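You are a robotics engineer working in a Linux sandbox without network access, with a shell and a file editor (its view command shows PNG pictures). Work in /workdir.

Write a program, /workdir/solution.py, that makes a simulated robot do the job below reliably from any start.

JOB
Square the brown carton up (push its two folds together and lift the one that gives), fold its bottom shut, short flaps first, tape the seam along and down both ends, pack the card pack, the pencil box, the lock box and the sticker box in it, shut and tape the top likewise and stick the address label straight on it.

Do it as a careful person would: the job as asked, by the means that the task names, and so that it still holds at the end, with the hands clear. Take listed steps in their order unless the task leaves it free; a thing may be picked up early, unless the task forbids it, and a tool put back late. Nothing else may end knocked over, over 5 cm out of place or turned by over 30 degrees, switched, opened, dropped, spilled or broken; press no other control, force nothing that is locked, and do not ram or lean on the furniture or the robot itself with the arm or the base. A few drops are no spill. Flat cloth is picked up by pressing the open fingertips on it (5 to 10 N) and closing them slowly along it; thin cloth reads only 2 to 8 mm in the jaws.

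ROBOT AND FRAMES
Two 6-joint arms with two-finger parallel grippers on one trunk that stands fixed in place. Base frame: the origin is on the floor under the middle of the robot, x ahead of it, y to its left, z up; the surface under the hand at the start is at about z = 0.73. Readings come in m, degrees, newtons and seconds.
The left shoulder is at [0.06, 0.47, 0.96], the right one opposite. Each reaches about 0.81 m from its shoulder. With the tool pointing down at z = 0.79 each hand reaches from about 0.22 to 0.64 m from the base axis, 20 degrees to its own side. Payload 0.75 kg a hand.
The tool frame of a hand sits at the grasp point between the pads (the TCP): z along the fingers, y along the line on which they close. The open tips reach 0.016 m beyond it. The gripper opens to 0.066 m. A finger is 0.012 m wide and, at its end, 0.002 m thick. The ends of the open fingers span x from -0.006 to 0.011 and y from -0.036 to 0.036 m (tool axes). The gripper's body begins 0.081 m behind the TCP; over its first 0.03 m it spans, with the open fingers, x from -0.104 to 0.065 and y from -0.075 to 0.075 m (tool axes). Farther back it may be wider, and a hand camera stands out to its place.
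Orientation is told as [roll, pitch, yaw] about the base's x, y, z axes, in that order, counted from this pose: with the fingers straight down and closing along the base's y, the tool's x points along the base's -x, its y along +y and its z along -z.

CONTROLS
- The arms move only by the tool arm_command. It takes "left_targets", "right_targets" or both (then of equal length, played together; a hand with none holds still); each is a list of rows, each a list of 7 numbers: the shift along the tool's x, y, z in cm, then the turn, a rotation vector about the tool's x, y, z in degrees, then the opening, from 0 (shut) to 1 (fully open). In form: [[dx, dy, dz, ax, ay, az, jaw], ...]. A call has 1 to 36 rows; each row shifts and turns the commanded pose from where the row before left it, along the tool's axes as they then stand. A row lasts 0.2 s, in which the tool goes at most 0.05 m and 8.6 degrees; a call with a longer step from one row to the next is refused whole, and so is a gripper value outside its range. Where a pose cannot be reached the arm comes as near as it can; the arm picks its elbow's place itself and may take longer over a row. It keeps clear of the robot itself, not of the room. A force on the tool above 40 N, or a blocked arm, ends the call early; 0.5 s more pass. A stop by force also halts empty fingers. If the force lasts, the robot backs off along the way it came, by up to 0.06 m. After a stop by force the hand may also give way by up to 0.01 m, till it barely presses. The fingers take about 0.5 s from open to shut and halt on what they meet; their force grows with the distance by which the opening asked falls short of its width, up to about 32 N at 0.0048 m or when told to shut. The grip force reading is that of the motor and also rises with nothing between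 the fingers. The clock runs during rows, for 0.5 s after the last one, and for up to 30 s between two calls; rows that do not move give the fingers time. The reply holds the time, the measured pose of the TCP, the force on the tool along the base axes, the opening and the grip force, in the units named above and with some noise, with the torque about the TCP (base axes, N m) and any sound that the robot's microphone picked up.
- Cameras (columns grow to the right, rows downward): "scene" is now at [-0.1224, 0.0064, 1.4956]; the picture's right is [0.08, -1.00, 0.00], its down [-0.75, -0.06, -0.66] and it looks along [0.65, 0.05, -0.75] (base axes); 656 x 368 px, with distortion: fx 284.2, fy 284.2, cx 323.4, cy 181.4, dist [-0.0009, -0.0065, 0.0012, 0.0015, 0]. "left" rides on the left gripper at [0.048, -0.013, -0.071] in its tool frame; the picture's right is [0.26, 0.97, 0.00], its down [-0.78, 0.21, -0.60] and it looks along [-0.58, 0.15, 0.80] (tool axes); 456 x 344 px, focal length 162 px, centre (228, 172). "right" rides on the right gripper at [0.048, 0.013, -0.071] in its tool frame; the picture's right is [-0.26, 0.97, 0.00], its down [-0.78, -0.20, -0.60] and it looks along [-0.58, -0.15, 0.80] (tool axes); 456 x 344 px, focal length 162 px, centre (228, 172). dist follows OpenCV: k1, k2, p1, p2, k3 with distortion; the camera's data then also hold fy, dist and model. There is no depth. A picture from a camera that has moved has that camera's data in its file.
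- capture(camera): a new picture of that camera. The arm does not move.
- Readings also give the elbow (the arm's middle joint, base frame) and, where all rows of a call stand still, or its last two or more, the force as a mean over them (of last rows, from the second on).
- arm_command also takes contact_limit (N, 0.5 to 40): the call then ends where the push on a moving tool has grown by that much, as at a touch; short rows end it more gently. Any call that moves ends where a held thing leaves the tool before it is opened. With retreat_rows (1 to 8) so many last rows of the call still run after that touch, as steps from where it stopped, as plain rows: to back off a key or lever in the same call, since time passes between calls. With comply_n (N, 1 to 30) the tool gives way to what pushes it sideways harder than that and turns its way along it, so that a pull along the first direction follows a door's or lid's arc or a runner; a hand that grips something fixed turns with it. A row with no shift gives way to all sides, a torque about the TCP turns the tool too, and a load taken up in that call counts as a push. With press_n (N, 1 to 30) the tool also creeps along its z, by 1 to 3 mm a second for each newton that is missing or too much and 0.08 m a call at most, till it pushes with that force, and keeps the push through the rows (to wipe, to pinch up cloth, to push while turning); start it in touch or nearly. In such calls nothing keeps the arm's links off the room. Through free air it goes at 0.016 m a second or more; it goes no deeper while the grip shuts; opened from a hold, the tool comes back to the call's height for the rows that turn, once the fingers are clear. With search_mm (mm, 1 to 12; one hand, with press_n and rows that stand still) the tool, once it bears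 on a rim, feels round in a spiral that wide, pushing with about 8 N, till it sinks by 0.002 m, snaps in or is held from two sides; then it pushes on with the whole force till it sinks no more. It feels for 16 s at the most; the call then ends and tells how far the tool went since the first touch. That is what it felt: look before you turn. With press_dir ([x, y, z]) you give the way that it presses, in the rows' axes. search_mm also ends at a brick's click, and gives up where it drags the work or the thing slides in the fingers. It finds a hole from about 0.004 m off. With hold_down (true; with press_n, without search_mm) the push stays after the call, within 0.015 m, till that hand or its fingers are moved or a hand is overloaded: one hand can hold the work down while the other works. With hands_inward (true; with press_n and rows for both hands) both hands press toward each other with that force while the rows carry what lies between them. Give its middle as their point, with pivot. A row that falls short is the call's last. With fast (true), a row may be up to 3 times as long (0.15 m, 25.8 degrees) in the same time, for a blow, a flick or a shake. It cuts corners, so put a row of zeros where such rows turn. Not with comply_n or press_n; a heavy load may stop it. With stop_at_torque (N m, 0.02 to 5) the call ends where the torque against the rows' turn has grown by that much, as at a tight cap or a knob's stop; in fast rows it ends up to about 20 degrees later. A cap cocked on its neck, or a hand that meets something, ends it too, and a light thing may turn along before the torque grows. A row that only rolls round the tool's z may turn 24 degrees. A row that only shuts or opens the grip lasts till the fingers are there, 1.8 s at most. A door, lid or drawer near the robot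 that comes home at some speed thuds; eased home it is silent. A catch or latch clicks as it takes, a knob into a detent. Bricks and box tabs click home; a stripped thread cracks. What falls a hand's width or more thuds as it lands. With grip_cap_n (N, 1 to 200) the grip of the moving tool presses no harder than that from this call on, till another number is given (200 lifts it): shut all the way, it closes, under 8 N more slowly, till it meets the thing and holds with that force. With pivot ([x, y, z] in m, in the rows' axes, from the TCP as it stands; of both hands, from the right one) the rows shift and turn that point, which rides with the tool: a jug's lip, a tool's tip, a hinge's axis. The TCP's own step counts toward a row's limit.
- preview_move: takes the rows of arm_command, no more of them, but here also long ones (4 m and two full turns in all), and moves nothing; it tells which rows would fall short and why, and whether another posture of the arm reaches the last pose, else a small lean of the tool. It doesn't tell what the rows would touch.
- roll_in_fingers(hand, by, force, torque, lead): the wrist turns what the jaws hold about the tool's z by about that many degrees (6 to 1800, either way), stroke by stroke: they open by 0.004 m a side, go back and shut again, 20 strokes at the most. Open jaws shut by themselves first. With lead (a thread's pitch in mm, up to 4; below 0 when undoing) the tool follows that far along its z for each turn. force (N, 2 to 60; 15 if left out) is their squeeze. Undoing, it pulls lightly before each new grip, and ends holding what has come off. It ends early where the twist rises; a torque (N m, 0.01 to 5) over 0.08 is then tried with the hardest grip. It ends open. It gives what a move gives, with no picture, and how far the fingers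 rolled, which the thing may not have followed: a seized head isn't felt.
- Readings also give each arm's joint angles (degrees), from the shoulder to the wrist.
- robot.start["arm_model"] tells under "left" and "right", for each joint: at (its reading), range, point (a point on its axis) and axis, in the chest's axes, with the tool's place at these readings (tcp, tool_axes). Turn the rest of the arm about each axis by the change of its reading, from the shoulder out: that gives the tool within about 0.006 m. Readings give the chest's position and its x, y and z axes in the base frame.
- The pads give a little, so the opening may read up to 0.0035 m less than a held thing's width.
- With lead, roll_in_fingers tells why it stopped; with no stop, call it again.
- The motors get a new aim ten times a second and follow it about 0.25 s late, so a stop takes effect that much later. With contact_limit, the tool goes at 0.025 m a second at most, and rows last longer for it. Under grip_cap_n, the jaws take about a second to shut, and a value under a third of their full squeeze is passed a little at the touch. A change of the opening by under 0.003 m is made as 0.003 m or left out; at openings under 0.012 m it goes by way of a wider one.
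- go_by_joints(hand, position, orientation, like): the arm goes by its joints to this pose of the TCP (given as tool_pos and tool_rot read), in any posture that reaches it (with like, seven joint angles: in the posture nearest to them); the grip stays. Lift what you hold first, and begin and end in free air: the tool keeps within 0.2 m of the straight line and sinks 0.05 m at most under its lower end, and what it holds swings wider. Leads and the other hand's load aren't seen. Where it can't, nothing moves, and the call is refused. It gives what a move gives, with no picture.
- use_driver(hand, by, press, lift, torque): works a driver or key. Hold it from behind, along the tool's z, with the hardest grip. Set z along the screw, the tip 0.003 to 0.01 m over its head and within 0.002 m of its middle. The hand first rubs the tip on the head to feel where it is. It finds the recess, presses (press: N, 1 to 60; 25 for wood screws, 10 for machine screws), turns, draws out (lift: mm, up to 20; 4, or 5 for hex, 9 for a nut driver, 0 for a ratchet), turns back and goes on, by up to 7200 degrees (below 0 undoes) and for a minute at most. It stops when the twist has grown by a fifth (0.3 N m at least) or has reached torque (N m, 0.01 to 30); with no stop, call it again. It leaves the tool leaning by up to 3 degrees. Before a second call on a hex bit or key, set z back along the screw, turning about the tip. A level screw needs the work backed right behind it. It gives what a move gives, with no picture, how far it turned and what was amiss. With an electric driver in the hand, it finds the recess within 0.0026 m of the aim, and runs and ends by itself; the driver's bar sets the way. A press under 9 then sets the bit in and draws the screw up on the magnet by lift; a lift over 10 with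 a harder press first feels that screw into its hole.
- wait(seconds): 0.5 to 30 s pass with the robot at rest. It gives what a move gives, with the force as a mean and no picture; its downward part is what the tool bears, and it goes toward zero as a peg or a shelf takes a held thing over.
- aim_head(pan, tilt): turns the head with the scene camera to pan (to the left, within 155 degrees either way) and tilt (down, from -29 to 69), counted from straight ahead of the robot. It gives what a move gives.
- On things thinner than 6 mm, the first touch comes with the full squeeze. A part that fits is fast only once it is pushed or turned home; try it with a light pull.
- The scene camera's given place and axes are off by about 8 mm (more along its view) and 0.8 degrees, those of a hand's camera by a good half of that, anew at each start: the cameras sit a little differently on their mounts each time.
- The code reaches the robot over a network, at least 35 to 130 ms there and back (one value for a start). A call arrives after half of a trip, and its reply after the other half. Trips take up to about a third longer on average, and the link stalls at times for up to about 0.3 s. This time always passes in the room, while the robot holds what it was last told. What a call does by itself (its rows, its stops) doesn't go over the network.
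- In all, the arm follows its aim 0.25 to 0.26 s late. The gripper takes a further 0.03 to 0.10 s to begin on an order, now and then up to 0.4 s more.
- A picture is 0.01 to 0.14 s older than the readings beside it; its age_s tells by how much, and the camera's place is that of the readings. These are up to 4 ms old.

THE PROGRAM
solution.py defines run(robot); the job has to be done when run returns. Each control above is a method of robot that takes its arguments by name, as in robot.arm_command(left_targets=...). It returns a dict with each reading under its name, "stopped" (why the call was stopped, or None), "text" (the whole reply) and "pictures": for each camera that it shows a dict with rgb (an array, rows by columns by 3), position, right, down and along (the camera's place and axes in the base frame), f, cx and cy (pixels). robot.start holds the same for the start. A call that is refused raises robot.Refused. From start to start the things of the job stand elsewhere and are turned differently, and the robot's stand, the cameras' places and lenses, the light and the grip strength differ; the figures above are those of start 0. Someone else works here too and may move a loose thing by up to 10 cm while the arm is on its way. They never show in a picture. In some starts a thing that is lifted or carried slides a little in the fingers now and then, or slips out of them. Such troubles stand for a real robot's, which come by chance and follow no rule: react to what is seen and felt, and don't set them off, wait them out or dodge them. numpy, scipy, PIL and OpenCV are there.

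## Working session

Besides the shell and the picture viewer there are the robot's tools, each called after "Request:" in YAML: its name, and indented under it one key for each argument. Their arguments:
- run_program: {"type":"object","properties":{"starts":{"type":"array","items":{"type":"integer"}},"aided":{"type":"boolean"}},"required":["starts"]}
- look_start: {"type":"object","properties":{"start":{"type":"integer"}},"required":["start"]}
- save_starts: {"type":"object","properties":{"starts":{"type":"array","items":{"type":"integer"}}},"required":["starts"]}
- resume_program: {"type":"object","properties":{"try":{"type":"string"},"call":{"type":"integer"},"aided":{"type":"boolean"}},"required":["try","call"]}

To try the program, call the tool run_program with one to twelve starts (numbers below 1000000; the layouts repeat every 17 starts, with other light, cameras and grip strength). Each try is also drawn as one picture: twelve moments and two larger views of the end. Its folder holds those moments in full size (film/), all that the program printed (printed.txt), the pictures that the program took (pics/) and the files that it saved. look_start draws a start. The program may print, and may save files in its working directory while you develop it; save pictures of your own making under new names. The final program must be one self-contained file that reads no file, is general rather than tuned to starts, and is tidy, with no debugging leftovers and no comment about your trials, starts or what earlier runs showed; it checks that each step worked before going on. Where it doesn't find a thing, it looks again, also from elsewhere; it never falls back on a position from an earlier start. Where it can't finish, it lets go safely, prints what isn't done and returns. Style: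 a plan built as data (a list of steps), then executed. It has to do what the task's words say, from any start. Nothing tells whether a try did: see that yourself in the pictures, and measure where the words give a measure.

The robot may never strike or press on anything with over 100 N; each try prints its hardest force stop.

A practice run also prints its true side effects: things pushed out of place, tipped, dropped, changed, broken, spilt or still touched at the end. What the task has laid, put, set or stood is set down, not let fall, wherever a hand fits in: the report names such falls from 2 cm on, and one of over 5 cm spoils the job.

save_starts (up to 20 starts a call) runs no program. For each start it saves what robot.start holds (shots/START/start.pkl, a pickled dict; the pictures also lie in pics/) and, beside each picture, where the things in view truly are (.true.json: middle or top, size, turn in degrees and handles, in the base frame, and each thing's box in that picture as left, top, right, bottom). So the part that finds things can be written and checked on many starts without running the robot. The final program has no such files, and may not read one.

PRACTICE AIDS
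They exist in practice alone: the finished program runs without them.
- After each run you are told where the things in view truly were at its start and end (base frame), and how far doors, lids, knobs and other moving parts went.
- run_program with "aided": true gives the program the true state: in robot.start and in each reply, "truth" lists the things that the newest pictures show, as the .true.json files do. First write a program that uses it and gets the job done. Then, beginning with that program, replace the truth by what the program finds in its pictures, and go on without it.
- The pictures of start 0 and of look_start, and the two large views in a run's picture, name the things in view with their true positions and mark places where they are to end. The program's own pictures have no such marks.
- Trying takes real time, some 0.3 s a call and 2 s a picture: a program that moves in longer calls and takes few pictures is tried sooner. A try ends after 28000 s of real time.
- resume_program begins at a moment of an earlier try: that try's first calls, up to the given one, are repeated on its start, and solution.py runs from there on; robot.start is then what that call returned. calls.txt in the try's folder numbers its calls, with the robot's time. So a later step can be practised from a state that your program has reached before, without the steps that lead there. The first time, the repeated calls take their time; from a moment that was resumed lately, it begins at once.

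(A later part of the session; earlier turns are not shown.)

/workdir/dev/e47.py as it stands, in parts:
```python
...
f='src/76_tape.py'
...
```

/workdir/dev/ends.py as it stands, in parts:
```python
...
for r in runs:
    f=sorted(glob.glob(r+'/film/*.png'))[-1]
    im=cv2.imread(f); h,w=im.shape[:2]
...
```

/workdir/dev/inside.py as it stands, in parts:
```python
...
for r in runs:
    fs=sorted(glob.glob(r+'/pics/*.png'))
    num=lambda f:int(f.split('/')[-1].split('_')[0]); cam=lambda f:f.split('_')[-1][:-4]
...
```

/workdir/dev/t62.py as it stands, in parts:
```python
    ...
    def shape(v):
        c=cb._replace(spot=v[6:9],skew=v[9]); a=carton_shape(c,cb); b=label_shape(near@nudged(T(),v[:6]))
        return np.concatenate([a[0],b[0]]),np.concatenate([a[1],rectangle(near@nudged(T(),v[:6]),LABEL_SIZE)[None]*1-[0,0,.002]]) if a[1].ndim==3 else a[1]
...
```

Request:
run_program:
  starts: [165,166,167,168,169,171]
  aided: false

```text
start 165: the program ran to its end; ended at 897 s after 487 calls; force stops 0; side effects: none; picture: runs/152_start165/film.png
truly, at the start (base frame, m): brown carton middle [0.387, -0.075, 0.732], turned -90.0 degrees; card pack middle [0.282, 0.125, 0.742], turned -87.0 degrees; brown carton inside top [0.347, -0.075, 0.808], turned -90.0 degrees; pencil box middle [0.469, 0.301, 0.739], turned 163.0 degrees; lock box middle [0.365, 0.3, 0.746], turned 152.0 degrees; sticker box middle [0.468, 0.176, 0.744], turned 128.0 degrees; address label middle [0.53, 0.16, 0.806], turned -90.0 degrees; brown carton left wall middle [0.387, -0.045, 0.738], turned to 2.0 degrees (shut 90.0, open 0.0); brown carton left bottom flap middle [0.307, -0.045, 0.738], turned to 0.0 degrees (shut 90.0, open 0.0); brown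 carton front bottom flap middle [0.303, -0.075, 0.732], turned to 0.0 degrees (shut 90.0, open 0.0); brown carton left top flap middle [0.467, -0.045, 0.738], turned to 0.0 degrees (shut 90.0, open 0.0); brown carton front top flap middle [0.471, -0.075, 0.732], turned to 0.0 degrees (shut 90.0, open 0.0); brown carton back wall middle [0.387, -0.225, 0.741], turned to 178.0 degrees (shut 90.0, open 0.0); brown carton back bottom flap middle [0.303, -0.225, 0.741], turned to 0.0 degrees (shut 90.0, open 0.0); brown carton back top flap middle [0.471, -0.225, 0.741], turned to 0.0 degrees (shut 90.0, open 0.0); label feeder middle [0.583, 0.16, 0.767], turned -90.0 degrees
truly, at the end (base frame, m): brown carton middle [0.403, 0.008, 0.78], turned -31.0 degrees; address label middle [0.377, -0.031, 0.827], turned -122.0 degrees; red tape gun middle [0.408, -0.475, 0.759], turned 11.0 degrees; brown carton back top flap middle [0.348, -0.094, 0.823], turned to 90.2 degrees (shut 90.0, open 0.0); brown carton back wall middle [0.329, -0.126, 0.777], turned to 92.5 degrees (shut 90.0, open 0.0); brown carton right top flap middle [0.424, -0.097, 0.82], turned to 90.0 degrees (shut 90.0, open 0.0); brown carton right wall middle [0.457, -0.115, 0.779], turned to 87.5 degrees (shut 90.0, open 0.0); brown carton front top flap middle [0.383, -0.025, 0.825], turned to 90.3 degrees (shut 90.0, open 0.0); brown carton left top flap middle [0.308, -0.022, 0.82], turned to 90.0 degrees (shut 90.0, open 0.0); label feeder middle [0.583, 0.16, 0.767], turned -90.0 degrees; brown carton left wall middle [0.275, -0.004, 0.779], turned to 87.5 degrees (shut 90.0, open 0.0)
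truly, parts that move: brown carton left wall turns from 90 (shut) to 0 (open) degrees: 2 at the start, 2 to 135 on the way, 87.5 at the end; brown carton left bottom flap turns from 90 (shut) to 0 (open) degrees: 0 at the start, -2.5 to 107.6 on the way, 89.7 at the end; brown carton front bottom flap turns from 90 (shut) to 0 (open) degrees: 0 at the start, -13 to 90.3 on the way, 88.9 at the end; brown carton left top flap turns from 90 (shut) to 0 (open) degrees: 0 at the start, -2.1 to 111.2 on the way, 90 at the end; brown carton front top flap turns from 90 (shut) to 0 (open) degrees: 0 at the start, -67.1 to 90.3 on the way, 90.3 at the end; brown carton back wall turns from 90 (shut) to 0 (open) degrees: 178 at the start, 45 to 178 on the way, 92.5 at the end; brown carton back bottom flap turns from 90 (shut) to 0 (open) degrees: 0 at the start, -10.5 to 90.3 on the way, 89.7 at the end; brown carton back top flap turns from 90 (shut) to 0 (open) degrees: 0 at the start, -53.4 to 90.3 on the way, 90.2 at the end
The job is done.

start 166: the program ran to its end; ended at 902 s after 520 calls; force stops 0; side effects: none; picture: runs/152_start166/film.png
truly, at the start (base frame, m): brown carton middle [0.345, -0.176, 0.732], turned -77.0 degrees; card pack middle [0.321, 0.011, 0.742], turned -82.0 degrees; brown carton inside top [0.306, -0.185, 0.808], turned -77.0 degrees; pencil box middle [0.429, 0.049, 0.739], turned 82.0 degrees; lock box middle [0.369, 0.176, 0.746], turned -16.0 degrees; sticker box middle [0.507, 0.195, 0.744], turned -141.0 degrees; address label middle [0.527, 0.012, 0.806], turned -66.0 degrees; brown carton back wall middle [0.378, -0.322, 0.741], turned to 178.0 degrees (shut 90.0, open 0.0); brown carton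 back top flap middle [0.46, -0.303, 0.741], turned to 0.0 degrees (shut 90.0, open 0.0); brown carton back bottom flap middle [0.296, -0.341, 0.741], turned to 0.0 degrees (shut 90.0, open 0.0); brown carton front top flap middle [0.426, -0.157, 0.732], turned to 0.0 degrees (shut 90.0, open 0.0); brown carton left wall middle [0.338, -0.147, 0.738], turned to 2.0 degrees (shut 90.0, open 0.0); brown carton left top flap middle [0.416, -0.129, 0.738], turned to 0.0 degrees (shut 90.0, open 0.0); brown carton front bottom flap middle [0.263, -0.195, 0.732], turned to 0.0 degrees (shut 90.0, open 0.0); brown carton left bottom flap middle [0.26, -0.164, 0.738], turned to 0.0 degrees (shut 90.0, open 0.0); red tape gun middle [0.474, -0.565, 0.759], turned 24.0 degrees
truly, at the end (base frame, m): brown carton middle [0.412, -0.026, 0.777], turned -35.0 degrees; address label middle [0.39, -0.063, 0.826], turned -126.0 degrees; brown carton back top flap middle [0.352, -0.125, 0.823], turned to 90.3 degrees (shut 90.0, open 0.0); brown carton right top flap middle [0.427, -0.131, 0.819], turned to 90.0 degrees (shut 90.0, open 0.0); brown carton back wall middle [0.331, -0.156, 0.777], turned to 92.6 degrees (shut 90.0, open 0.0); brown carton right wall middle [0.459, -0.152, 0.777], turned to 87.4 degrees (shut 90.0, open 0.0); red tape gun middle [0.47, -0.562, 0.759], turned 26.0 degrees; brown carton front top flap middle [0.391, -0.058, 0.823], turned to 90.3 degrees (shut 90.0, open 0.0); brown carton left top flap middle [0.316, -0.051, 0.819], turned to 90.0 degrees (shut 90.0, open 0.0); brown carton left wall middle [0.283, -0.031, 0.777], turned to 87.4 degrees (shut 90.0, open 0.0)
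truly, parts that move: brown carton back wall turns from 90 (shut) to 0 (open) degrees: 178 at the start, 45 to 178 on the way, 92.6 at the end; brown carton back top flap turns from 90 (shut) to 0 (open) degrees: 0 at the start, -56.5 to 90.3 on the way, 90.3 at the end; brown carton back bottom flap turns from 90 (shut) to 0 (open) degrees: 0 at the start, -12.6 to 90.3 on the way, 90 at the end; brown carton front top flap turns from 90 (shut) to 0 (open) degrees: 0 at the start, -59.3 to 90.3 on the way, 90.3 at the end; brown carton left wall turns from 90 (shut) to 0 (open) degrees: 2 at the start, 2 to 135 on the way, 87.4 at the end; brown carton left top flap turns from 90 (shut) to 0 (open) degrees: 0 at the start, -2.2 to 108.9 on the way, 90 at the end; brown carton front bottom flap turns from 90 (shut) to 0 (open) degrees: 0 at the start, -13.3 to 90.3 on the way, 90 at the end; brown carton left bottom flap turns from 90 (shut) to 0 (open) degrees: 0 at the start, -3.6 to 109.1 on the way, 89.7 at the end
The job is done.

start 167: the program ran to its end; ended at 363 s after 177 calls; force stops 0; side effects: none; picture: runs/152_start167/film.png
truly, at the start (base frame, m): brown carton middle [0.487, -0.075, 0.732], turned -90.0 degrees; card pack middle [0.382, 0.125, 0.742], turned -87.0 degrees; brown carton inside top [0.447, -0.075, 0.808], turned -90.0 degrees; pencil box middle [0.55, 0.074, 0.739], turned -6.0 degrees; lock box middle [0.482, 0.229, 0.746], turned 33.0 degrees; sticker box middle [0.477, 0.318, 0.744], turned -27.0 degrees; address label middle [0.63, 0.16, 0.806], turned -90.0 degrees; brown carton left bottom flap middle [0.407, -0.045, 0.738], turned to 0.0 degrees (shut 90.0, open 0.0); brown carton front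 bottom flap middle [0.403, -0.075, 0.732], turned to 0.0 degrees (shut 90.0, open 0.0); brown carton back bottom flap middle [0.403, -0.225, 0.741], turned to 0.0 degrees (shut 90.0, open 0.0); brown carton left wall middle [0.487, -0.045, 0.738], turned to 2.0 degrees (shut 90.0, open 0.0); brown carton back wall middle [0.487, -0.225, 0.741], turned to 178.0 degrees (shut 90.0, open 0.0); brown carton left top flap middle [0.567, -0.045, 0.738], turned to 0.0 degrees (shut 90.0, open 0.0); brown carton front top flap middle [0.571, -0.075, 0.732], turned to 0.0 degrees (shut 90.0, open 0.0); brown carton back top flap middle [0.571, -0.225, 0.741], turned to 0.0 degrees (shut 90.0, open 0.0); label feeder middle [0.683, 0.16, 0.767], turned -90.0 degrees
truly, at the end (base frame, m): brown carton middle [0.466, -0.112, 0.732], turned -97.0 degrees; card pack middle [0.594, 0.324, 0.742], turned 179.0 degrees; brown carton inside top [0.427, -0.107, 0.808], turned -97.0 degrees; pencil box middle [0.575, 0.219, 0.739], turned -91.0 degrees; lock box middle [0.482, 0.229, 0.746], turned 33.0 degrees; sticker box middle [0.477, 0.318, 0.744], turned -27.0 degrees; address label middle [0.63, 0.16, 0.806], turned -90.0 degrees; brown carton back bottom flap middle [0.37, -0.201, 0.845], turned to 1.4 degrees (shut 90.0, open 0.0); brown carton right bottom flap middle [0.367, -0.258, 0.787], turned to -1.3 degrees (shut 90.0, open 0.0); brown carton back wall middle [0.453, -0.212, 0.846], turned to 132.4 degrees (shut 90.0, open 0.0); brown carton right wall middle [0.446, -0.268, 0.788], turned to 47.6 degrees (shut 90.0, open 0.0); brown carton back top flap middle [0.536, -0.223, 0.846], turned to 0.1 degrees (shut 90.0, open 0.0); brown carton right top flap middle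 [0.525, -0.278, 0.788], turned to -0.0 degrees (shut 90.0, open 0.0); red tape gun middle [0.506, -0.476, 0.759], turned 10.0 degrees; brown carton front bottom flap middle [0.383, -0.101, 0.733], turned to 1.3 degrees (shut 90.0, open 0.0); brown carton left bottom flap middle [0.394, -0.046, 0.79], turned to 0.0 degrees (shut 90.0, open 0.0)
truly, parts that move: brown carton left bottom flap turns from 90 (shut) to 0 (open) degrees: 0 at the start, 0 to 0 on the way, 0 at the end; brown carton front bottom flap turns from 90 (shut) to 0 (open) degrees: 0 at the start, 0 to 1.3 on the way, 1.3 at the end; brown carton back bottom flap turns from 90 (shut) to 0 (open) degrees: 0 at the start, 0 to 3 on the way, 1.4 at the end; brown carton left wall turns from 90 (shut) to 0 (open) degrees: 2 at the start, 2 to 135 on the way, 47.6 at the end; brown carton back wall turns from 90 (shut) to 0 (open) degrees: 178 at the start, 45 to 178 on the way, 132.4 at the end; brown carton left top flap turns from 90 (shut) to 0 (open) degrees: 0 at the start, 0 to 0 on the way, -0 at the end; brown carton front top flap turns from 90 (shut) to 0 (open) degrees: 0 at the start, 0 to 1 on the way, 1 at the end; brown carton back top flap turns from 90 (shut) to 0 (open) degrees: 0 at the start, 0 to 0.1 on the way, 0.1 at the end
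Trouble in the step 'stand it bottom up': the carton's flap is not between the fingers
Trouble in the step 'square the carton up': the left arm cannot reach [0.495 0.006 0.749] that way
Trouble in the step 'square the carton up': the left arm cannot reach [0.495 0.007 0.749] that way
Trouble in the step 'square the carton up': the left arm cannot reach [0.495 0.007 0.749] that way
Trouble in the step 'square the carton up': the left arm cannot reach [0.494 0.006 0.749] that way
Trouble in the step 'square the carton up': the left arm cannot reach [0.495 0.007 0.749] that way
Not done: square the carton up; stand it bottom up; fold the bottom's short flaps; fold the bottom's long flaps; take the tape gun; tape the bottom; put the gun back; check the bottom's strip; keep the room free; turn the carton over; spread its long flaps; pack the card pack; pack the pencil box; pack the lock box; pack the sticker box; fold the top's short flaps; fold the top's long flaps; take the tape gun again; tape the top; put the gun away; check the top's strip; take the label; stick the label on; rub the label down

start 168: the program ran to its end; ended at 2158 s after 1260 calls; force stops 3, the hardest at 46 N; side effects: none; picture: runs/152_start168/film.png
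truly, at the start (base frame, m): card pack middle [0.281, -0.081, 0.742], turned -132.0 degrees; brown carton inside top [0.404, -0.254, 0.808], turned -99.0 degrees; pencil box middle [0.401, 0.05, 0.739], turned -128.0 degrees; lock box middle [0.466, -0.069, 0.746], turned -179.0 degrees; sticker box middle [0.407, 0.171, 0.744], turned 117.0 degrees; address label middle [0.53, 0.01, 0.806], turned -90.0 degrees; brown carton back bottom flap middle [0.336, -0.395, 0.741], turned to 0.0 degrees (shut 90.0, open 0.0); brown carton back wall middle [0.419, -0.408, 0.741], turned to 178.0 degrees (shut 90.0, open 0.0); brown carton front bottom flap middle [0.36, -0.247, 0.732], turned to 0.0 degrees (shut 90.0, open 0.0); brown carton left bottom flap middle [0.369, -0.218, 0.738], turned to 0.0 degrees (shut 90.0, open 0.0); brown carton left wall middle [0.448, -0.23, 0.738], turned to 2.0 degrees (shut 90.0, open 0.0); brown carton back top flap middle [0.501, -0.421, 0.741], turned to 0.0 degrees (shut 90.0, open 0.0); brown carton front top flap middle [0.525, -0.273, 0.732], turned to 0.0 degrees (shut 90.0, open 0.0); brown carton left top flap middle [0.526, -0.243, 0.738], turned to 0.0 degrees (shut 90.0, open 0.0); red tape gun middle [0.406, -0.626, 0.759], turned 10.0 degrees; carton leaflet middle [0.756, -0.34, 0.863], turned -90.0 degrees
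truly, at the end (base frame, m): brown carton middle [0.362, -0.018, 0.777], turned -34.0 degrees; address label middle [0.327, -0.071, 0.825], turned -124.0 degrees; brown carton right top flap middle [0.377, -0.124, 0.819], turned to 90.0 degrees (shut 90.0, open 0.0); brown carton back top flap middle [0.302, -0.118, 0.823], turned to 90.0 degrees (shut 90.0, open 0.0); brown carton back wall middle [0.281, -0.149, 0.777], turned to 92.6 degrees (shut 90.0, open 0.0); brown carton right wall middle [0.41, -0.144, 0.777], turned to 87.4 degrees (shut 90.0, open 0.0); red tape gun middle [0.406, -0.616, 0.759], turned 12.0 degrees; brown carton front top flap middle [0.34, -0.05, 0.823], turned to 90.3 degrees (shut 90.0, open 0.0); brown carton left top flap middle [0.265, -0.044, 0.819], turned to 90.0 degrees (shut 90.0, open 0.0); brown carton left wall middle [0.233, -0.024, 0.777], turned to 87.4 degrees (shut 90.0, open 0.0); carton leaflet middle [0.756, -0.34, 0.863], turned -90.0 degrees
truly, parts that move: brown carton back bottom flap turns from 90 (shut) to 0 (open) degrees: 0 at the start, -11.2 to 90.3 on the way, 90 at the end; brown carton back wall turns from 90 (shut) to 0 (open) degrees: 178 at the start, 45 to 178 on the way, 92.6 at the end; brown carton front bottom flap turns from 90 (shut) to 0 (open) degrees: 0 at the start, -13.3 to 90.3 on the way, 90 at the end; brown carton left bottom flap turns from 90 (shut) to 0 (open) degrees: 0 at the start, -3.9 to 112.4 on the way, 89.7 at the end; brown carton left wall turns from 90 (shut) to 0 (open) degrees: 2 at the start, 2 to 135 on the way, 87.4 at the end; brown carton back top flap turns from 90 (shut) to 0 (open) degrees: 0 at the start, -54.2 to 90.3 on the way, 90 at the end; brown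 carton front top flap turns from 90 (shut) to 0 (open) degrees: 0 at the start, -62.1 to 90.4 on the way, 90.3 at the end; brown carton left top flap turns from 90 (shut) to 0 (open) degrees: 0 at the start, -5.2 to 112.1 on the way, 90 at the end
Trouble in the step 'fold the bottom's long flaps': a move was stopped by a force
Trouble in the step 'check the bottom's strip': the strip has bare places (far end, seam, near end: [3, 0, 0])
Trouble in the step 'check the bottom's strip': the strip has bare places (far end, seam, near end: [3, 0, 0])
Trouble in the step 'put the gun back': the right arm fell short of its aim
Trouble in the step 'check the bottom's strip': the strip has bare places (far end, seam, near end: [3, 0, 0])
Trouble in the step 'fold the top's long flaps': a flap has jammed
Trouble in the step 'fold the top's long flaps': a move was stopped by a force
Trouble in the step 'check the top's strip': the strip has bare places (far end, seam, near end: [1, 4, 2])
Trouble in the step 'check the top's strip': the strip has bare places (far end, seam, near end: [3, 4, 2])
Trouble in the step 'check the top's strip': the strip has bare places (far end, seam, near end: [3, 0, 0])
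Trouble in the step 'check the top's strip': the strip has bare places (far end, seam, near end: [3, 0, 0])
The job is done.

start 169: the program ran to its end; ended at 840 s after 477 calls; force stops 0; side effects: none; picture: runs/152_start169/film.png
truly, at the start (base frame, m): brown carton middle [0.415, -0.104, 0.732], turned -102.0 degrees; card pack middle [0.267, 0.075, 0.742], turned -86.0 degrees; brown carton inside top [0.376, -0.096, 0.808], turned -102.0 degrees; pencil box middle [0.305, 0.257, 0.739], turned 88.0 degrees; lock box middle [0.425, 0.158, 0.746], turned 114.0 degrees; sticker box middle [0.503, 0.262, 0.744], turned -9.0 degrees; address label middle [0.546, 0.105, 0.806], turned -104.0 degrees; brown carton left bottom flap middle [0.342, -0.059, 0.738], turned to 0.0 degrees (shut 90.0, open 0.0); brown carton front bottom flap middle [0.333, -0.087, 0.732], turned to 0.0 degrees (shut 90.0, open 0.0); brown carton left wall middle [0.421, -0.075, 0.738], turned to 2.0 degrees (shut 90.0, open 0.0); brown carton back bottom flap middle [0.303, -0.234, 0.741], turned to 0.0 degrees (shut 90.0, open 0.0); brown carton back wall middle [0.385, -0.251, 0.741], turned to 178.0 degrees (shut 90.0, open 0.0); brown carton left top flap middle [0.499, -0.091, 0.738], turned to 0.0 degrees (shut 90.0, open 0.0); brown carton front top flap middle [0.497, -0.121, 0.732], turned to 0.0 degrees (shut 90.0, open 0.0); label feeder middle [0.598, 0.093, 0.767], turned -104.0 degrees; brown carton back top flap middle [0.467, -0.268, 0.741], turned to 0.0 degrees (shut 90.0, open 0.0)
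truly, at the end (base frame, m): brown carton middle [0.403, -0.048, 0.777], turned -44.0 degrees; address label middle [0.37, -0.08, 0.825], turned -133.0 degrees; brown carton right top flap middle [0.401, -0.154, 0.819], turned to 90.0 degrees (shut 90.0, open 0.0); brown carton back top flap middle [0.328, -0.136, 0.823], turned to 90.1 degrees (shut 90.0, open 0.0); brown carton back wall middle [0.302, -0.163, 0.777], turned to 92.6 degrees (shut 90.0, open 0.0); brown carton right wall middle [0.43, -0.18, 0.777], turned to 87.4 degrees (shut 90.0, open 0.0); red tape gun middle [0.456, -0.53, 0.759], turned -11.0 degrees; brown carton front top flap middle [0.377, -0.075, 0.823], turned to 90.3 degrees (shut 90.0, open 0.0); brown carton left top flap middle [0.304, -0.057, 0.819], turned to 90.0 degrees (shut 90.0, open 0.0); brown carton left wall middle [0.275, -0.032, 0.777], turned to 87.4 degrees (shut 90.0, open 0.0); label feeder middle [0.598, 0.093, 0.767], turned -104.0 degrees
truly, parts that move: brown carton left bottom flap turns from 90 (shut) to 0 (open) degrees: 0 at the start, -2.3 to 111.9 on the way, 89.7 at the end; brown carton front bottom flap turns from 90 (shut) to 0 (open) degrees: 0 at the start, -12.4 to 90.3 on the way, 90 at the end; brown carton left wall turns from 90 (shut) to 0 (open) degrees: 2 at the start, 2 to 135 on the way, 87.4 at the end; brown carton back bottom flap turns from 90 (shut) to 0 (open) degrees: 0 at the start, -11 to 90.3 on the way, 90 at the end; brown carton back wall turns from 90 (shut) to 0 (open) degrees: 178 at the start, 45 to 178 on the way, 92.6 at the end; brown carton left top flap turns from 90 (shut) to 0 (open) degrees: 0 at the start, -2.1 to 109.9 on the way, 90 at the end; brown carton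 front top flap turns from 90 (shut) to 0 (open) degrees: 0 at the start, -62.7 to 90.3 on the way, 90.3 at the end; brown carton back top flap turns from 90 (shut) to 0 (open) degrees: 0 at the start, -56.8 to 90.3 on the way, 90.1 at the end
The job is done.

start 171: the program ran to its end; ended at 1197 s after 694 calls; force stops 0; side effects: none; picture: runs/152_start171/film.png
truly, at the start (base frame, m): card pack middle [0.416, 0.091, 0.742], turned 20.0 degrees; brown carton inside top [0.45, -0.192, 0.808], turned -76.0 degrees; pencil box middle [0.362, 0.19, 0.739], turned -179.0 degrees; lock box middle [0.307, 0.102, 0.746], turned -22.0 degrees; sticker box middle [0.537, 0.092, 0.744], turned 92.0 degrees; address label middle [0.607, 0.06, 0.806], turned -75.0 degrees; brown carton left bottom flap middle [0.404, -0.172, 0.738], turned to 0.0 degrees (shut 90.0, open 0.0); brown carton front bottom flap middle [0.407, -0.202, 0.732], turned to 0.0 degrees (shut 90.0, open 0.0); brown carton left wall middle [0.482, -0.153, 0.738], turned to 2.0 degrees (shut 90.0, open 0.0); brown carton back bottom flap middle [0.442, -0.348, 0.741], turned to 0.0 degrees (shut 90.0, open 0.0); brown carton left top flap middle [0.559, -0.134, 0.738], turned to 0.0 degrees (shut 90.0, open 0.0); brown carton front top flap middle [0.57, -0.163, 0.732], turned to 0.0 degrees (shut 90.0, open 0.0); brown carton back wall middle [0.524, -0.328, 0.741], turned to 178.0 degrees (shut 90.0, open 0.0); brown carton back top flap middle [0.605, -0.309, 0.741], turned to 0.0 degrees (shut 90.0, open 0.0); label feeder middle [0.659, 0.073, 0.767], turned -75.0 degrees
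truly, at the end (base frame, m): brown carton middle [0.408, -0.016, 0.777], turned -28.0 degrees; address label middle [0.607, 0.06, 0.806], turned -75.0 degrees; red tape gun middle [0.437, -0.471, 0.779], turned 138.0 degrees; brown carton back top flap middle [0.36, -0.121, 0.823], turned to 90.3 degrees (shut 90.0, open 0.0); brown carton back wall middle [0.342, -0.155, 0.777], turned to 92.6 degrees (shut 90.0, open 0.0); brown carton right top flap middle [0.435, -0.119, 0.819], turned to 90.0 degrees (shut 90.0, open 0.0); brown carton right wall middle [0.469, -0.136, 0.777], turned to 87.4 degrees (shut 90.0, open 0.0); brown carton left top flap middle [0.315, -0.052, 0.819], turned to 90.0 degrees (shut 90.0, open 0.0); brown carton front top flap middle [0.39, -0.05, 0.823], turned to 90.3 degrees (shut 90.0, open 0.0); brown carton left wall middle [0.28, -0.036, 0.777], turned to 87.4 degrees (shut 90.0, open 0.0)
truly, parts that move: brown carton left bottom flap turns from 90 (shut) to 0 (open) degrees: 0 at the start, -3.2 to 108.7 on the way, 89.7 at the end; brown carton front bottom flap turns from 90 (shut) to 0 (open) degrees: 0 at the start, -12.4 to 90.3 on the way, 90 at the end; brown carton left wall turns from 90 (shut) to 0 (open) degrees: 2 at the start, 2 to 135 on the way, 87.4 at the end; brown carton back bottom flap turns from 90 (shut) to 0 (open) degrees: 0 at the start, -12.4 to 90.3 on the way, 90 at the end; brown carton left top flap turns from 90 (shut) to 0 (open) degrees: 0 at the start, -2.6 to 109.9 on the way, 90 at the end; brown carton front top flap turns from 90 (shut) to 0 (open) degrees: 0 at the start, -60.8 to 90.3 on the way, 90.3 at the end; brown carton back wall turns from 90 (shut) to 0 (open) degrees: 178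 at the start, 45 to 178 on the way, 92.6 at the end; brown carton back top flap turns from 90 (shut) to 0 (open) degrees: 0 at the start, -55 to 90.3 on the way, 90.3 at the end
Trouble in the step 'take the tape gun': the tape gun would not be gripped
Trouble in the step 'take the tape gun again': the tape gun would not be gripped
Trouble in the step 'take the tape gun again': the tape gun would not be gripped
Trouble in the step 'put the gun away': what the right hand carried has slipped out of its fingers
Trouble in the step 'put the gun away': the gun is nowhere to be seen
Trouble in the step 'put the gun away': the gun is nowhere to be seen
Trouble in the step 'put the gun away': the gun is nowhere to be seen
Trouble in the step 'put the gun away': the gun is nowhere to be seen
Not done: put the gun away; check the top's strip; take the label; stick the label on; rub the label down
```

```bash
cd /workdir
for s in 167 168 171; do echo == $s; ls runs/152_start$s/pics | grep png | sed 's/.png//;s/_scene/s/;s/_left/l/;s/_right/r/' | tr '\n' ' '; echo; done; grep -n "def take_gun" -B32 -A75 src/76_tape.py
```

```text
== 167
000l 000r 000s 006s 008l 009r 012l 013r 017l 018r 022l 023r 026l 027r 030l 031r 034s 035s 036l 039l 053s 054l 057l 074s 075l 076r 083s 084l 085r 088s 115s 116l 117r 119s 126s 127l 128r 129s 130l 131r 142s 143l 144r 145s 146l 147r 158s 159l 160r 161s 162l 163r 174s 175l 176r 177s 178l 179r 190s 191l 192r 193s 194l 195r 
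== 168
000l 000r 000s 006s 008l 009r 012l 013r 017l 018r 022l 023r 026l 027r 030l 031r 034s 035s 036l 038l 056s 057l 059r 078s 079l 081l 096s 097l 099l 1012r 1014s 1015l 1016r 1018s 1019l 1020r 1022r 1033r 1034s 1035s 1066r 1067s 1068s 1105r 1107s 1108l 1109r 1111s 1112l 1113r 1115r 1125r 1126s 1127s 1141r 1142s 1143s 1181r 1183s 1184l 1185r 1187s 1188l 1189r 1191r 119s 1200r 1201s 1202s 120l 1216r 1217s 1218s 121r 123s 124l 125r 1262r 1265s 1266l 1267r 1269s 1271l 1279s 1280r 1289s 1290l 1291r 1300s 1301l 1302r 131s 132l 133r 135s 136l 137r 139s 140l 141r 143s 167s 168l 169r 171s 180s 181l 182r 184s 220s 221l 222r 252s 257s 258r 260r 268r 269s 270s 281r 282s 283s 324r 326s 327l 328r 330s 331l 332r 334r 345r 346s 347s 361r 362s 363s 402r 405s 406l 407r 409s 410l 411r 413r 424r 425s 426s 457r 458s 459s 501s 502l 503r 504s 505r 507s 508r 510r 523r 525s 526l 527r 529s 530l 531r 533r 542r 543s 544s 557r 558s 559s 601r 604s 605l 606r 608s 609s 610l 611r 613s 625s 626l 627r 631s 637s 638l 639r 640s 641l 642s 643l 645l 654s 655r 664l 665s 666l 667s 668l 670l 680s 681r 690l 691s 692l 694s 695l 696s 697l 699l 712s 713l 715l 726s 727r 736l 737s 738l 739s 740l 742l 756s 757l 759l 768s 769r 777l 779s 809s 810l 811r 826s 827l 828r 856s 861s 862r 864r 874r 875s 876s 887r 888s 889s 933r 935s 936l 937r 939s 940l 941r 943r 954r 955s 956s 969r 970s 971s 
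== 171
000l 000r 000s 006s 008l 009r 012l 013r 017l 018r 022l 023r 026l 027r 029l 031r 034s 035s 036l 039l 055s 056l 058l 077s 078l 080l 094s 095l 096r 103s 104l 105r 108s 132s 133l 134r 136s 145s 146l 147r 149s 181s 186s 187r 189r 197r 206r 216r 223r 239r 251r 252s 253s 264r 265s 266s 309r 312s 313l 314r 316s 317s 318l 319r 321s 332s 333l 334r 338s 344s 345l 346r 347s 348l 349s 350l 352l 361s 362r 369l 370s 371l 372s 373l 375l 382s 383r 391l 392s 393l 394s 395l 397l 406s 407r 417l 418s 419l 420s 421l 423l 432s 433r 439l 441s 471s 476s 477r 479r 488r 495r 504r 512r 523r 531r 539r 547r 555r 567r 574r 583r 591r 594r 603r 604s 605s 614r 615s 616s 654s 655l 656r 657s 658r 660s 661r 663s 664r 666s 667r 670s 671r 675s 676l 677r 678s 679r 681s 682r 684s 685r 687s 688r 691s 692r 696s 697l 698r 699s 700r 702s 703r 705s 706r 708s 709r 712s 713r 717s 718l 719r 720s 721r 723s 724r 726s 727r 729s 730r 733s 734r 
1-# ---------------------------------------------------------------- taping
2-
3-GUN_WEIGHT, GUN_MIDDLE = 4.0, np.array([0.03, -0.01, 0])
4-SAGGING_GRIP = 18  # lifted with so little squeeze, the gun sags till its handle's tail rests against the hand
5-ROLLING_FORCE, HARDEST_ROLLING, END_WALL = 5.8, 8.5, HALF_LONG + BOARD
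6-Face = namedtuple("Face", "normal level along raises play")  # raises: the handle's angle along the face; play: how far the jaws may give
7-FAR_WALL = Face(-Y, END_WALL, Z, ((0, 0.04), (81, 77)), 0.001)
8-TOP = Face(Z, LID, Y, ((-0.1, 0.03, 0.1), (56, 52, 40)), 0.002)
9-NEAR_WALL = Face(Y, END_WALL, Z, ((-0.01, 0.04), (36, 31)), 0.0026)
10-DRIFT = (-0.045, 0.045, 0.07, 0.11), (0, 0.005, 0.005, 0.002)  # along the seam: how far the loaded wrist lets the roller drift to the right
11-SEAM, TAIL = np.linspace(-0.099, 0.099, 12), LID - np.array([0.013, 0.035, 0.056])
12-
13-
14-def hold_gun(job, hold):
15-    job.gun_hold = hold
16-    job.hands.load["right"] = Load(GUN_WEIGHT, app(inv(hold), GUN_MIDDLE), app(inv(hold), GUN_POINTS))
17-
18-
19-def lying_grip(hands, place):
20-    """The grip on the lying gun that keeps the wrist farthest from its stops."""
21-    grips = {roll: raised(place, GUN_HEIGHT) @ gun_grip(roll) for roll in (0, 3, -3, 6, -6)}
22-    spare = lambda grip: min(8, *(hands.spare("right", raised(grip, up)) for up in (0, 0.04, 0.08)))
23-    return grips[max(grips, key=lambda roll: spare(grips[roll]) - 0.3 * abs(roll))]
24-
25-
26:def take_gun(job):
27-    hands = job.hands
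28-    if hands.load["right"].weight:
29-        return
30-    for _ in range(5):
31-        spot = job.spots["gun"] if "gun" in job.spots else job.look_for("gun", "right")
32-        hands.travel({"right": raised(lying_grip(hands, on_table(spot)), 0.075)}, {"right": 1})
33-        place = job.sight("right", "gun")
34-        grip = lying_grip(hands, place)
35-        if (apart(hands.aim["right"], raised(grip, 0.075)) > (0.022, 12)).any():
36-            continue
37-        hands.move({"right": raised(grip, 0.045)}, step=0.02)
38-        hands.settle("right")
39-        hands.move({"right": grip}, step=0.012)
40-        hands.grip({"right": 0}, SAGGING_GRIP)
41-        if abs(hands.gap("right") - HANDLE[1][1]) < 0.003:
42-            hold_gun(job, GUN_HANGING)
43-            job.gun_home = place if job.gun_home is None else job.gun_home
44-            job.note("gun", None)
45-            with suppress(Slipped):
46-                hands.move({"right": raised(grip, 0.045)}, step=0.012)
47-                hands.grip({"right": 0})
48-                return hands.move({"right": raised(grip, 0.08)}, step=0.012)
49-        hands.grip({"right": 1})
50-        hands.move({"right": raised(grip, 0.075)}, step=0.02)
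51-    raise Trouble("the tape gun would not be gripped")
52-
53-
54-def put_gun_back(job):
55-    hands = job.hands
56-    take_gun(job)
57-    grip = lying_grip(hands, job.gun_home)
58-    hands.travel({"right": raised(grip, 0.1)})
59-    hands.settle("right", within=0.003)
60-    hands.move({"right": raised(grip, 0.012)}, step=0.012)
61-    hands.load["right"] = NO_LOAD
62-    hands.move({"right": pressing("right", grip, -2 * Z)}, step=0.005)
63-    hands.grip({"right": 1})
64-    hands.move({"right": raised(grip, 0.075)}, step=0.02)
65-    job.note("gun", spot_of(job.gun_home))
66-    job.sight("right", "gun")
67-
68-
69-def see_gun_in_hand(job):
70-    """Takes down how the gun sits in the fingers; gives how far the arm has to aim aside for it to run on the seam."""
71-    hands = job.hands
72-    gun = lambda values: hands.at("right") @ inv(nudged(job.gun_hold, values))
73-    seat = Fit([hands.view("right")], lambda values: roll_shape(gun(values), 30), np.zeros(6), [0.005, 0.001, 0.005, 1.5, 8, 0.8])
74-    if seat.score < 0.3 or not -0.003 < hands.gap("right") - HANDLE[1][1] < 0.012:
75-        raise Trouble("the tape gun does not sit in the hand as it should")
76-    error = Fit([hands.view("scene")], lambda shift: roll_shape(shifted(gun(seat.values), shift)), np.zeros(3), [0.006] * 3)
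77-    hold_gun(job, nudged(job.gun_hold, seat.values))
78-    return 0.001 - error.values @ place_of(job.carton)[:3, 0] * (error.score > 0.35)
79-
80-
81-class Roller:
82-    """Rolls the gun over the carton with a steady force, which the wrist's moment tells."""
83-
84-    def __init__(self, job, aside=0.0):
85-        self.hands, self.place, self.seat, self.aside = job.hands, place_of(job.carton), job.gun_hold, aside
86-        self.gap, self.face, self.steer = job.hands.gap("right"), FAR_WALL, np.zeros(3)
87-        self.touches = []  # how far off its face the roller has seemed to be while it pressed on
88-
89-    def allow(self, by):
90-        """For this arm the carton lies that much farther along the seam than it is seen."""
91-        self.place = self.place @ T(by * Y)
92-
93-    def moment(self):
94-        arm = self.hands.at("right")[:3, :3] @ self.hands.load["right"].middle
95-        return (self.hands.moment("right") - np.cross(arm, -GUN_WEIGHT * Z)) @ self.place[:3, 0]
96-
97-    def hold(self):
98-        """Under load the handle turns between the fingers, and prises them apart."""
99-        turn = np.interp(self.hands.gap("right") - self.gap, (0, 0.0012, 0.0035, 0.006), (0, 7, 13.5, 19))
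100-        return T(self.seat[:3, 3], rotm(Ry(-24) @ Z * turn * (1 if self.face is NEAR_WALL else -1)) @ self.seat[:3, :3])
101-
```

View /workdir/runs/152_start171/film.png

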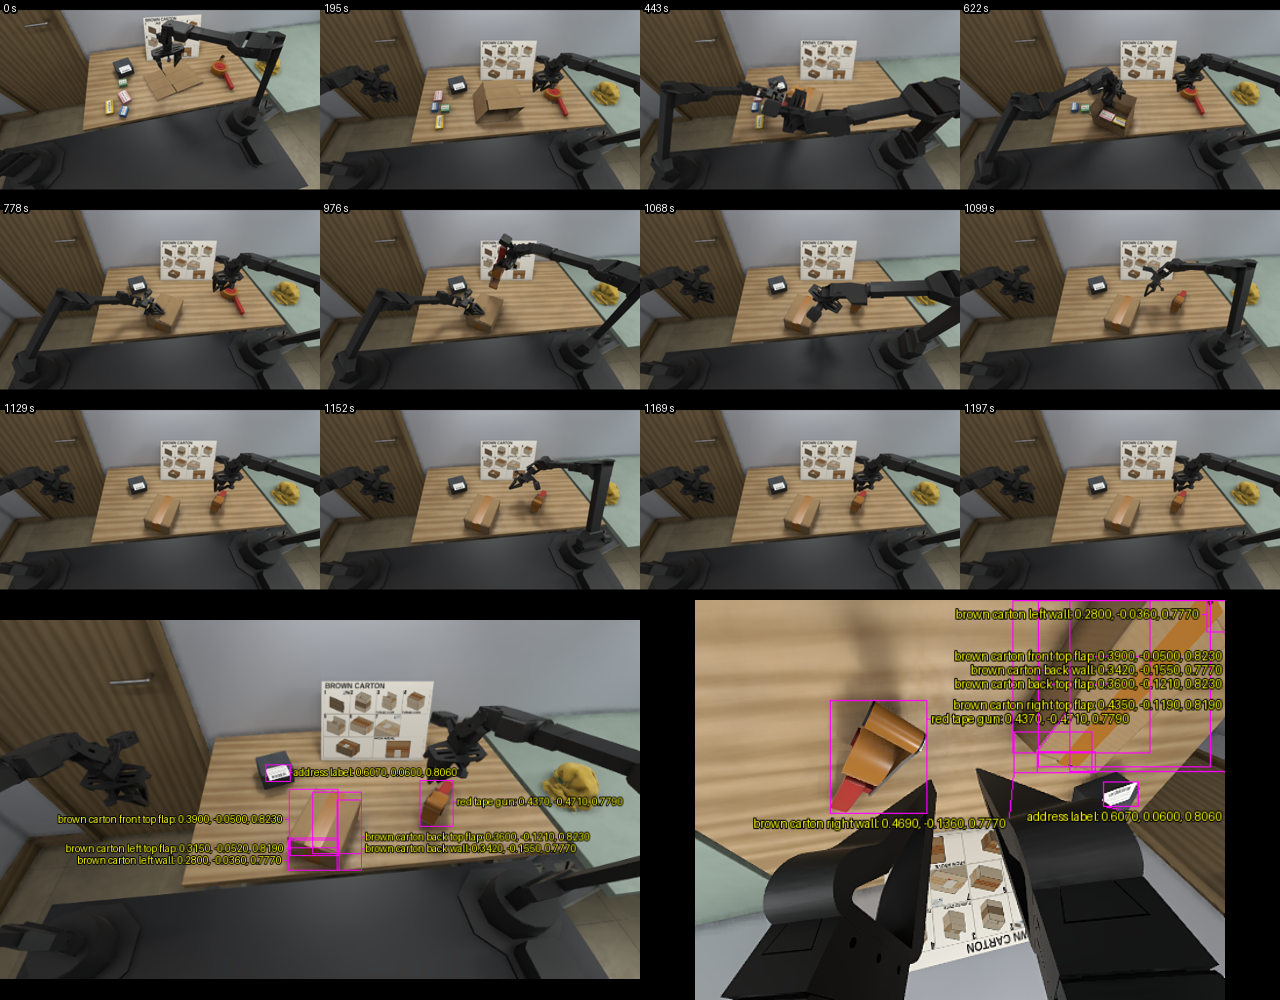

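View /workdir/runs/152_start168/film.png

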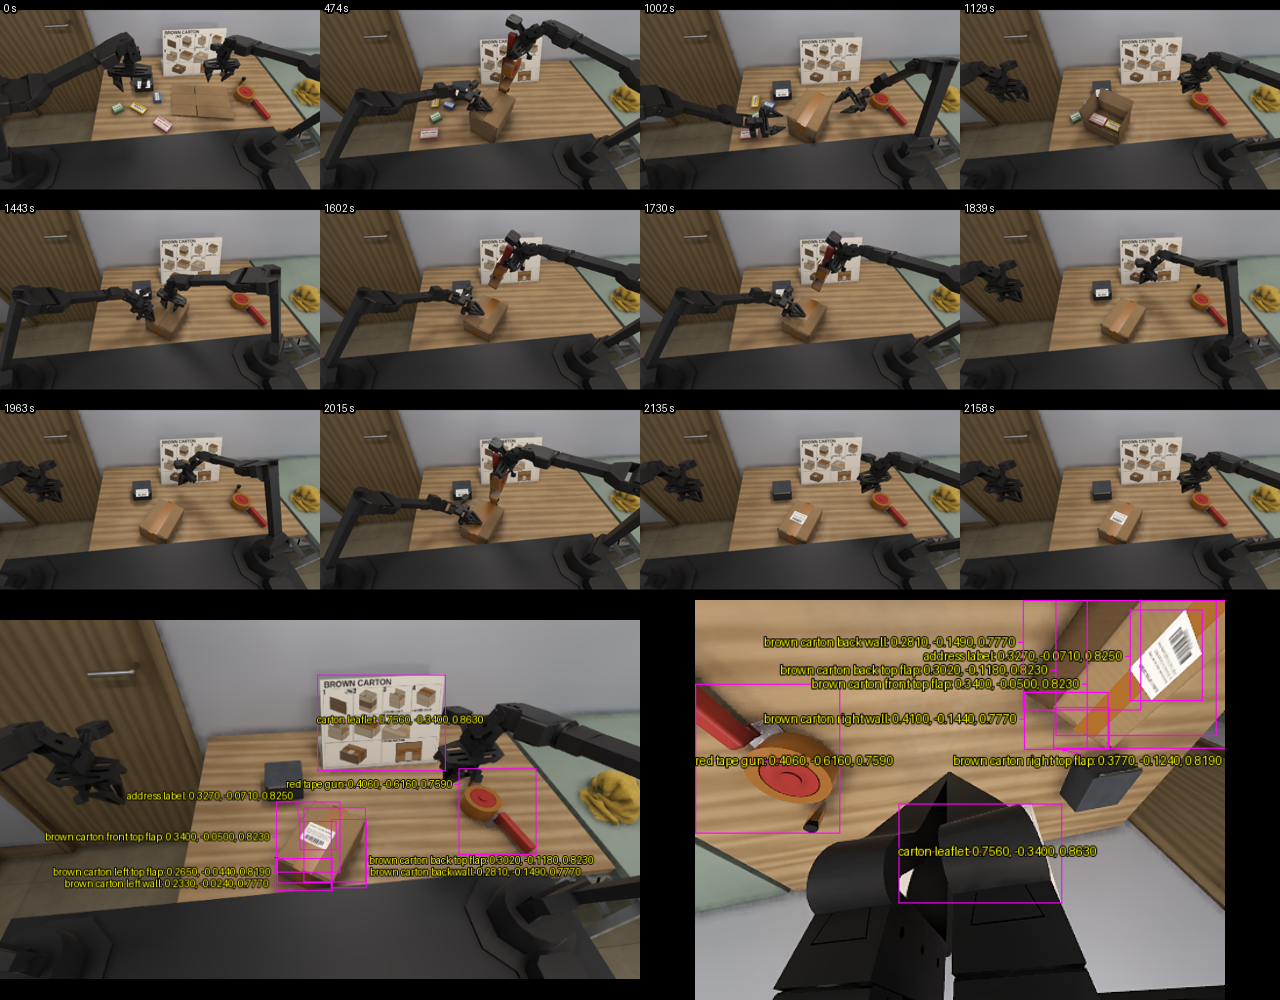

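```bash
cd /workdir && cmp solution.py runs/152_start171/solution.py && cmp solution.py runs/150_start155/solution.py && echo "solution.py unchanged" && python3 - <<'EOF'
import glob,cv2,numpy as np
rows=[]
for s in (165,166,169,168):
    r=f'runs/152_start{s}'
    num=lambda f:int(f.split('/')[-1].split('_')[0]); cam=lambda f:f.split('_')[-1][:-4]
    fs=sorted(glob.glob(r+'/pics/*.png'),key=num)
    far=[fs[i+3] for i in range(1,len(fs)-3) if [cam(f) for f in fs[i:i+4]]==['right','scene','left','right'] and num(fs[i])-num(fs[i-1])>20]
    ins=[fs[i] for i in range(len(fs)-2) if cam(fs[i])=='left' and cam(fs[i+1])=='scene' and num(fs[i+2])-num(fs[i+1])>20 and num(fs[i])>300]
    if s==168: far,ins=[r+'/pics/606_right.png',r+'/pics/1267_right.png'],[r+'/pics/777_left.png']
    end=cv2.imread(sorted(glob.glob(r+'/film/*.png'))[-1]); h,w=end.shape[:2]
    tiles=[cv2.imread(f) for f in (far[0],ins[0],far[-1])]+[end[int(h*.40):int(h*.74),int(w*.36):int(w*.62)]]
    tiles=[cv2.resize(np.clip((t/255.)**0.75*255,0,255).astype('uint8'),(380,287),interpolation=cv2.INTER_CUBIC) for t in tiles]
    for t,n in zip(tiles,('bottom far end','inside','top far end','end')): cv2.putText(t,f'{s} {n}',(4,16),0,.55,(0,255,255),1)
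    rows.append(np.hstack(tiles))
cv2.imwrite('v/check152.png',np.vstack(rows))
EOF
```

```text
solution.py unchanged
```

View /workdir/v/check152.png

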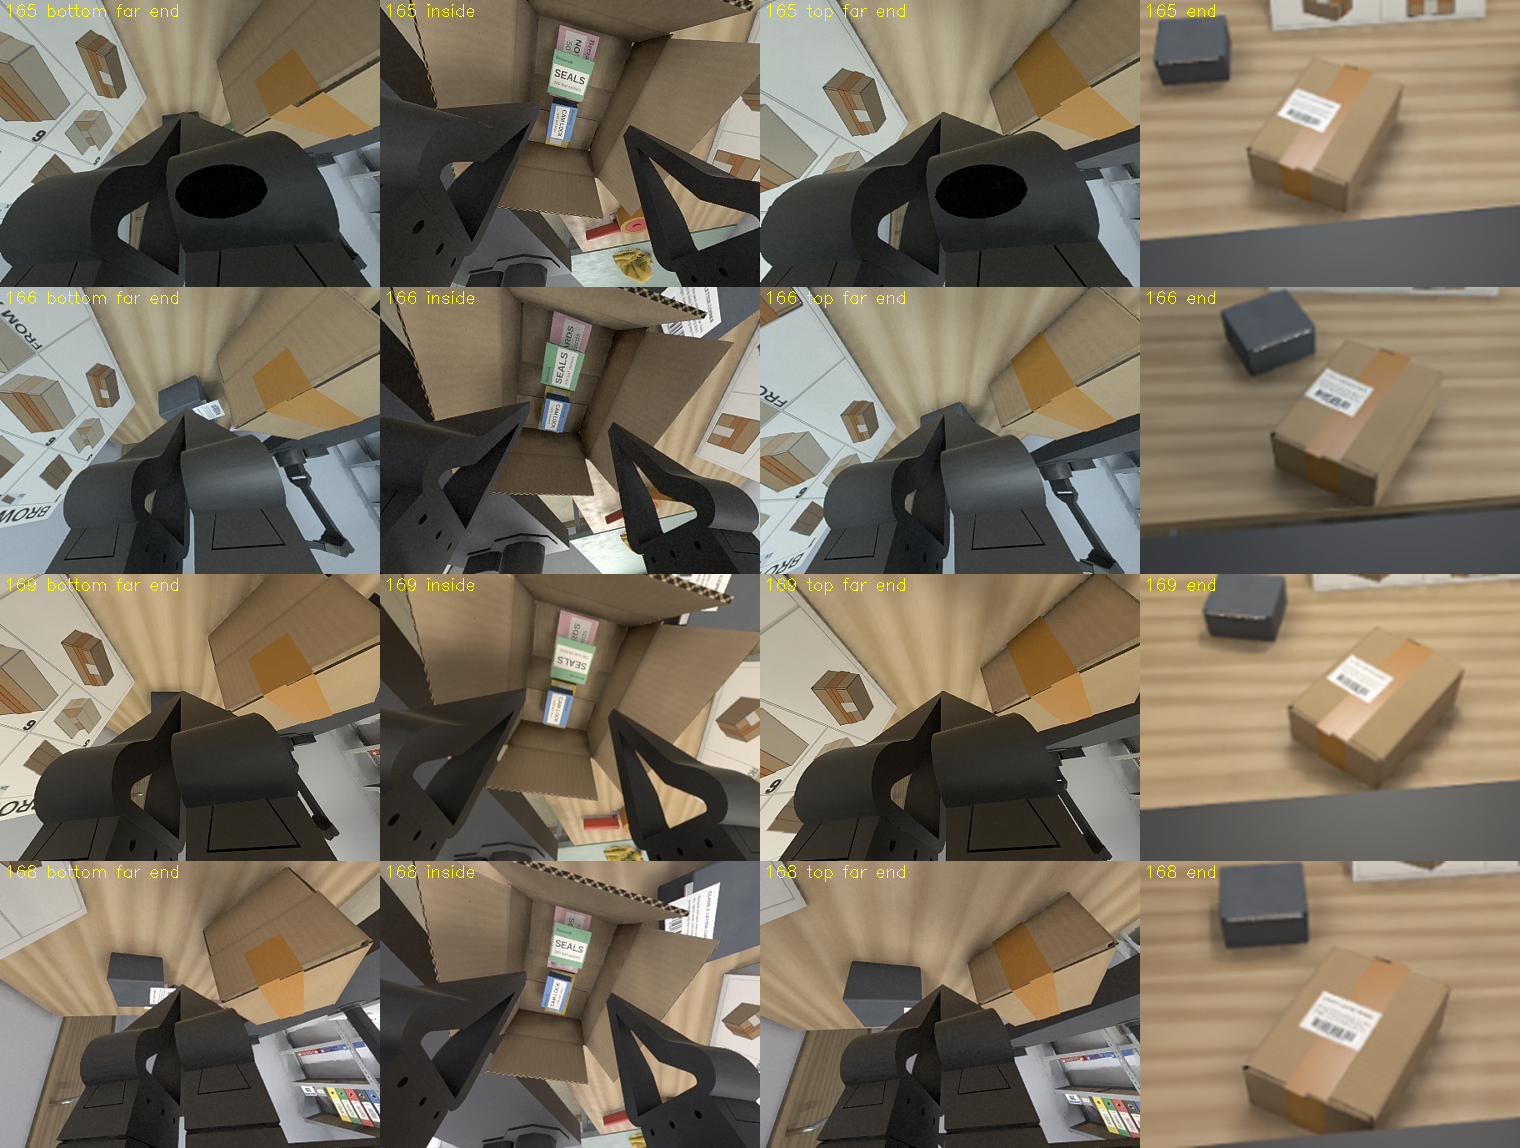

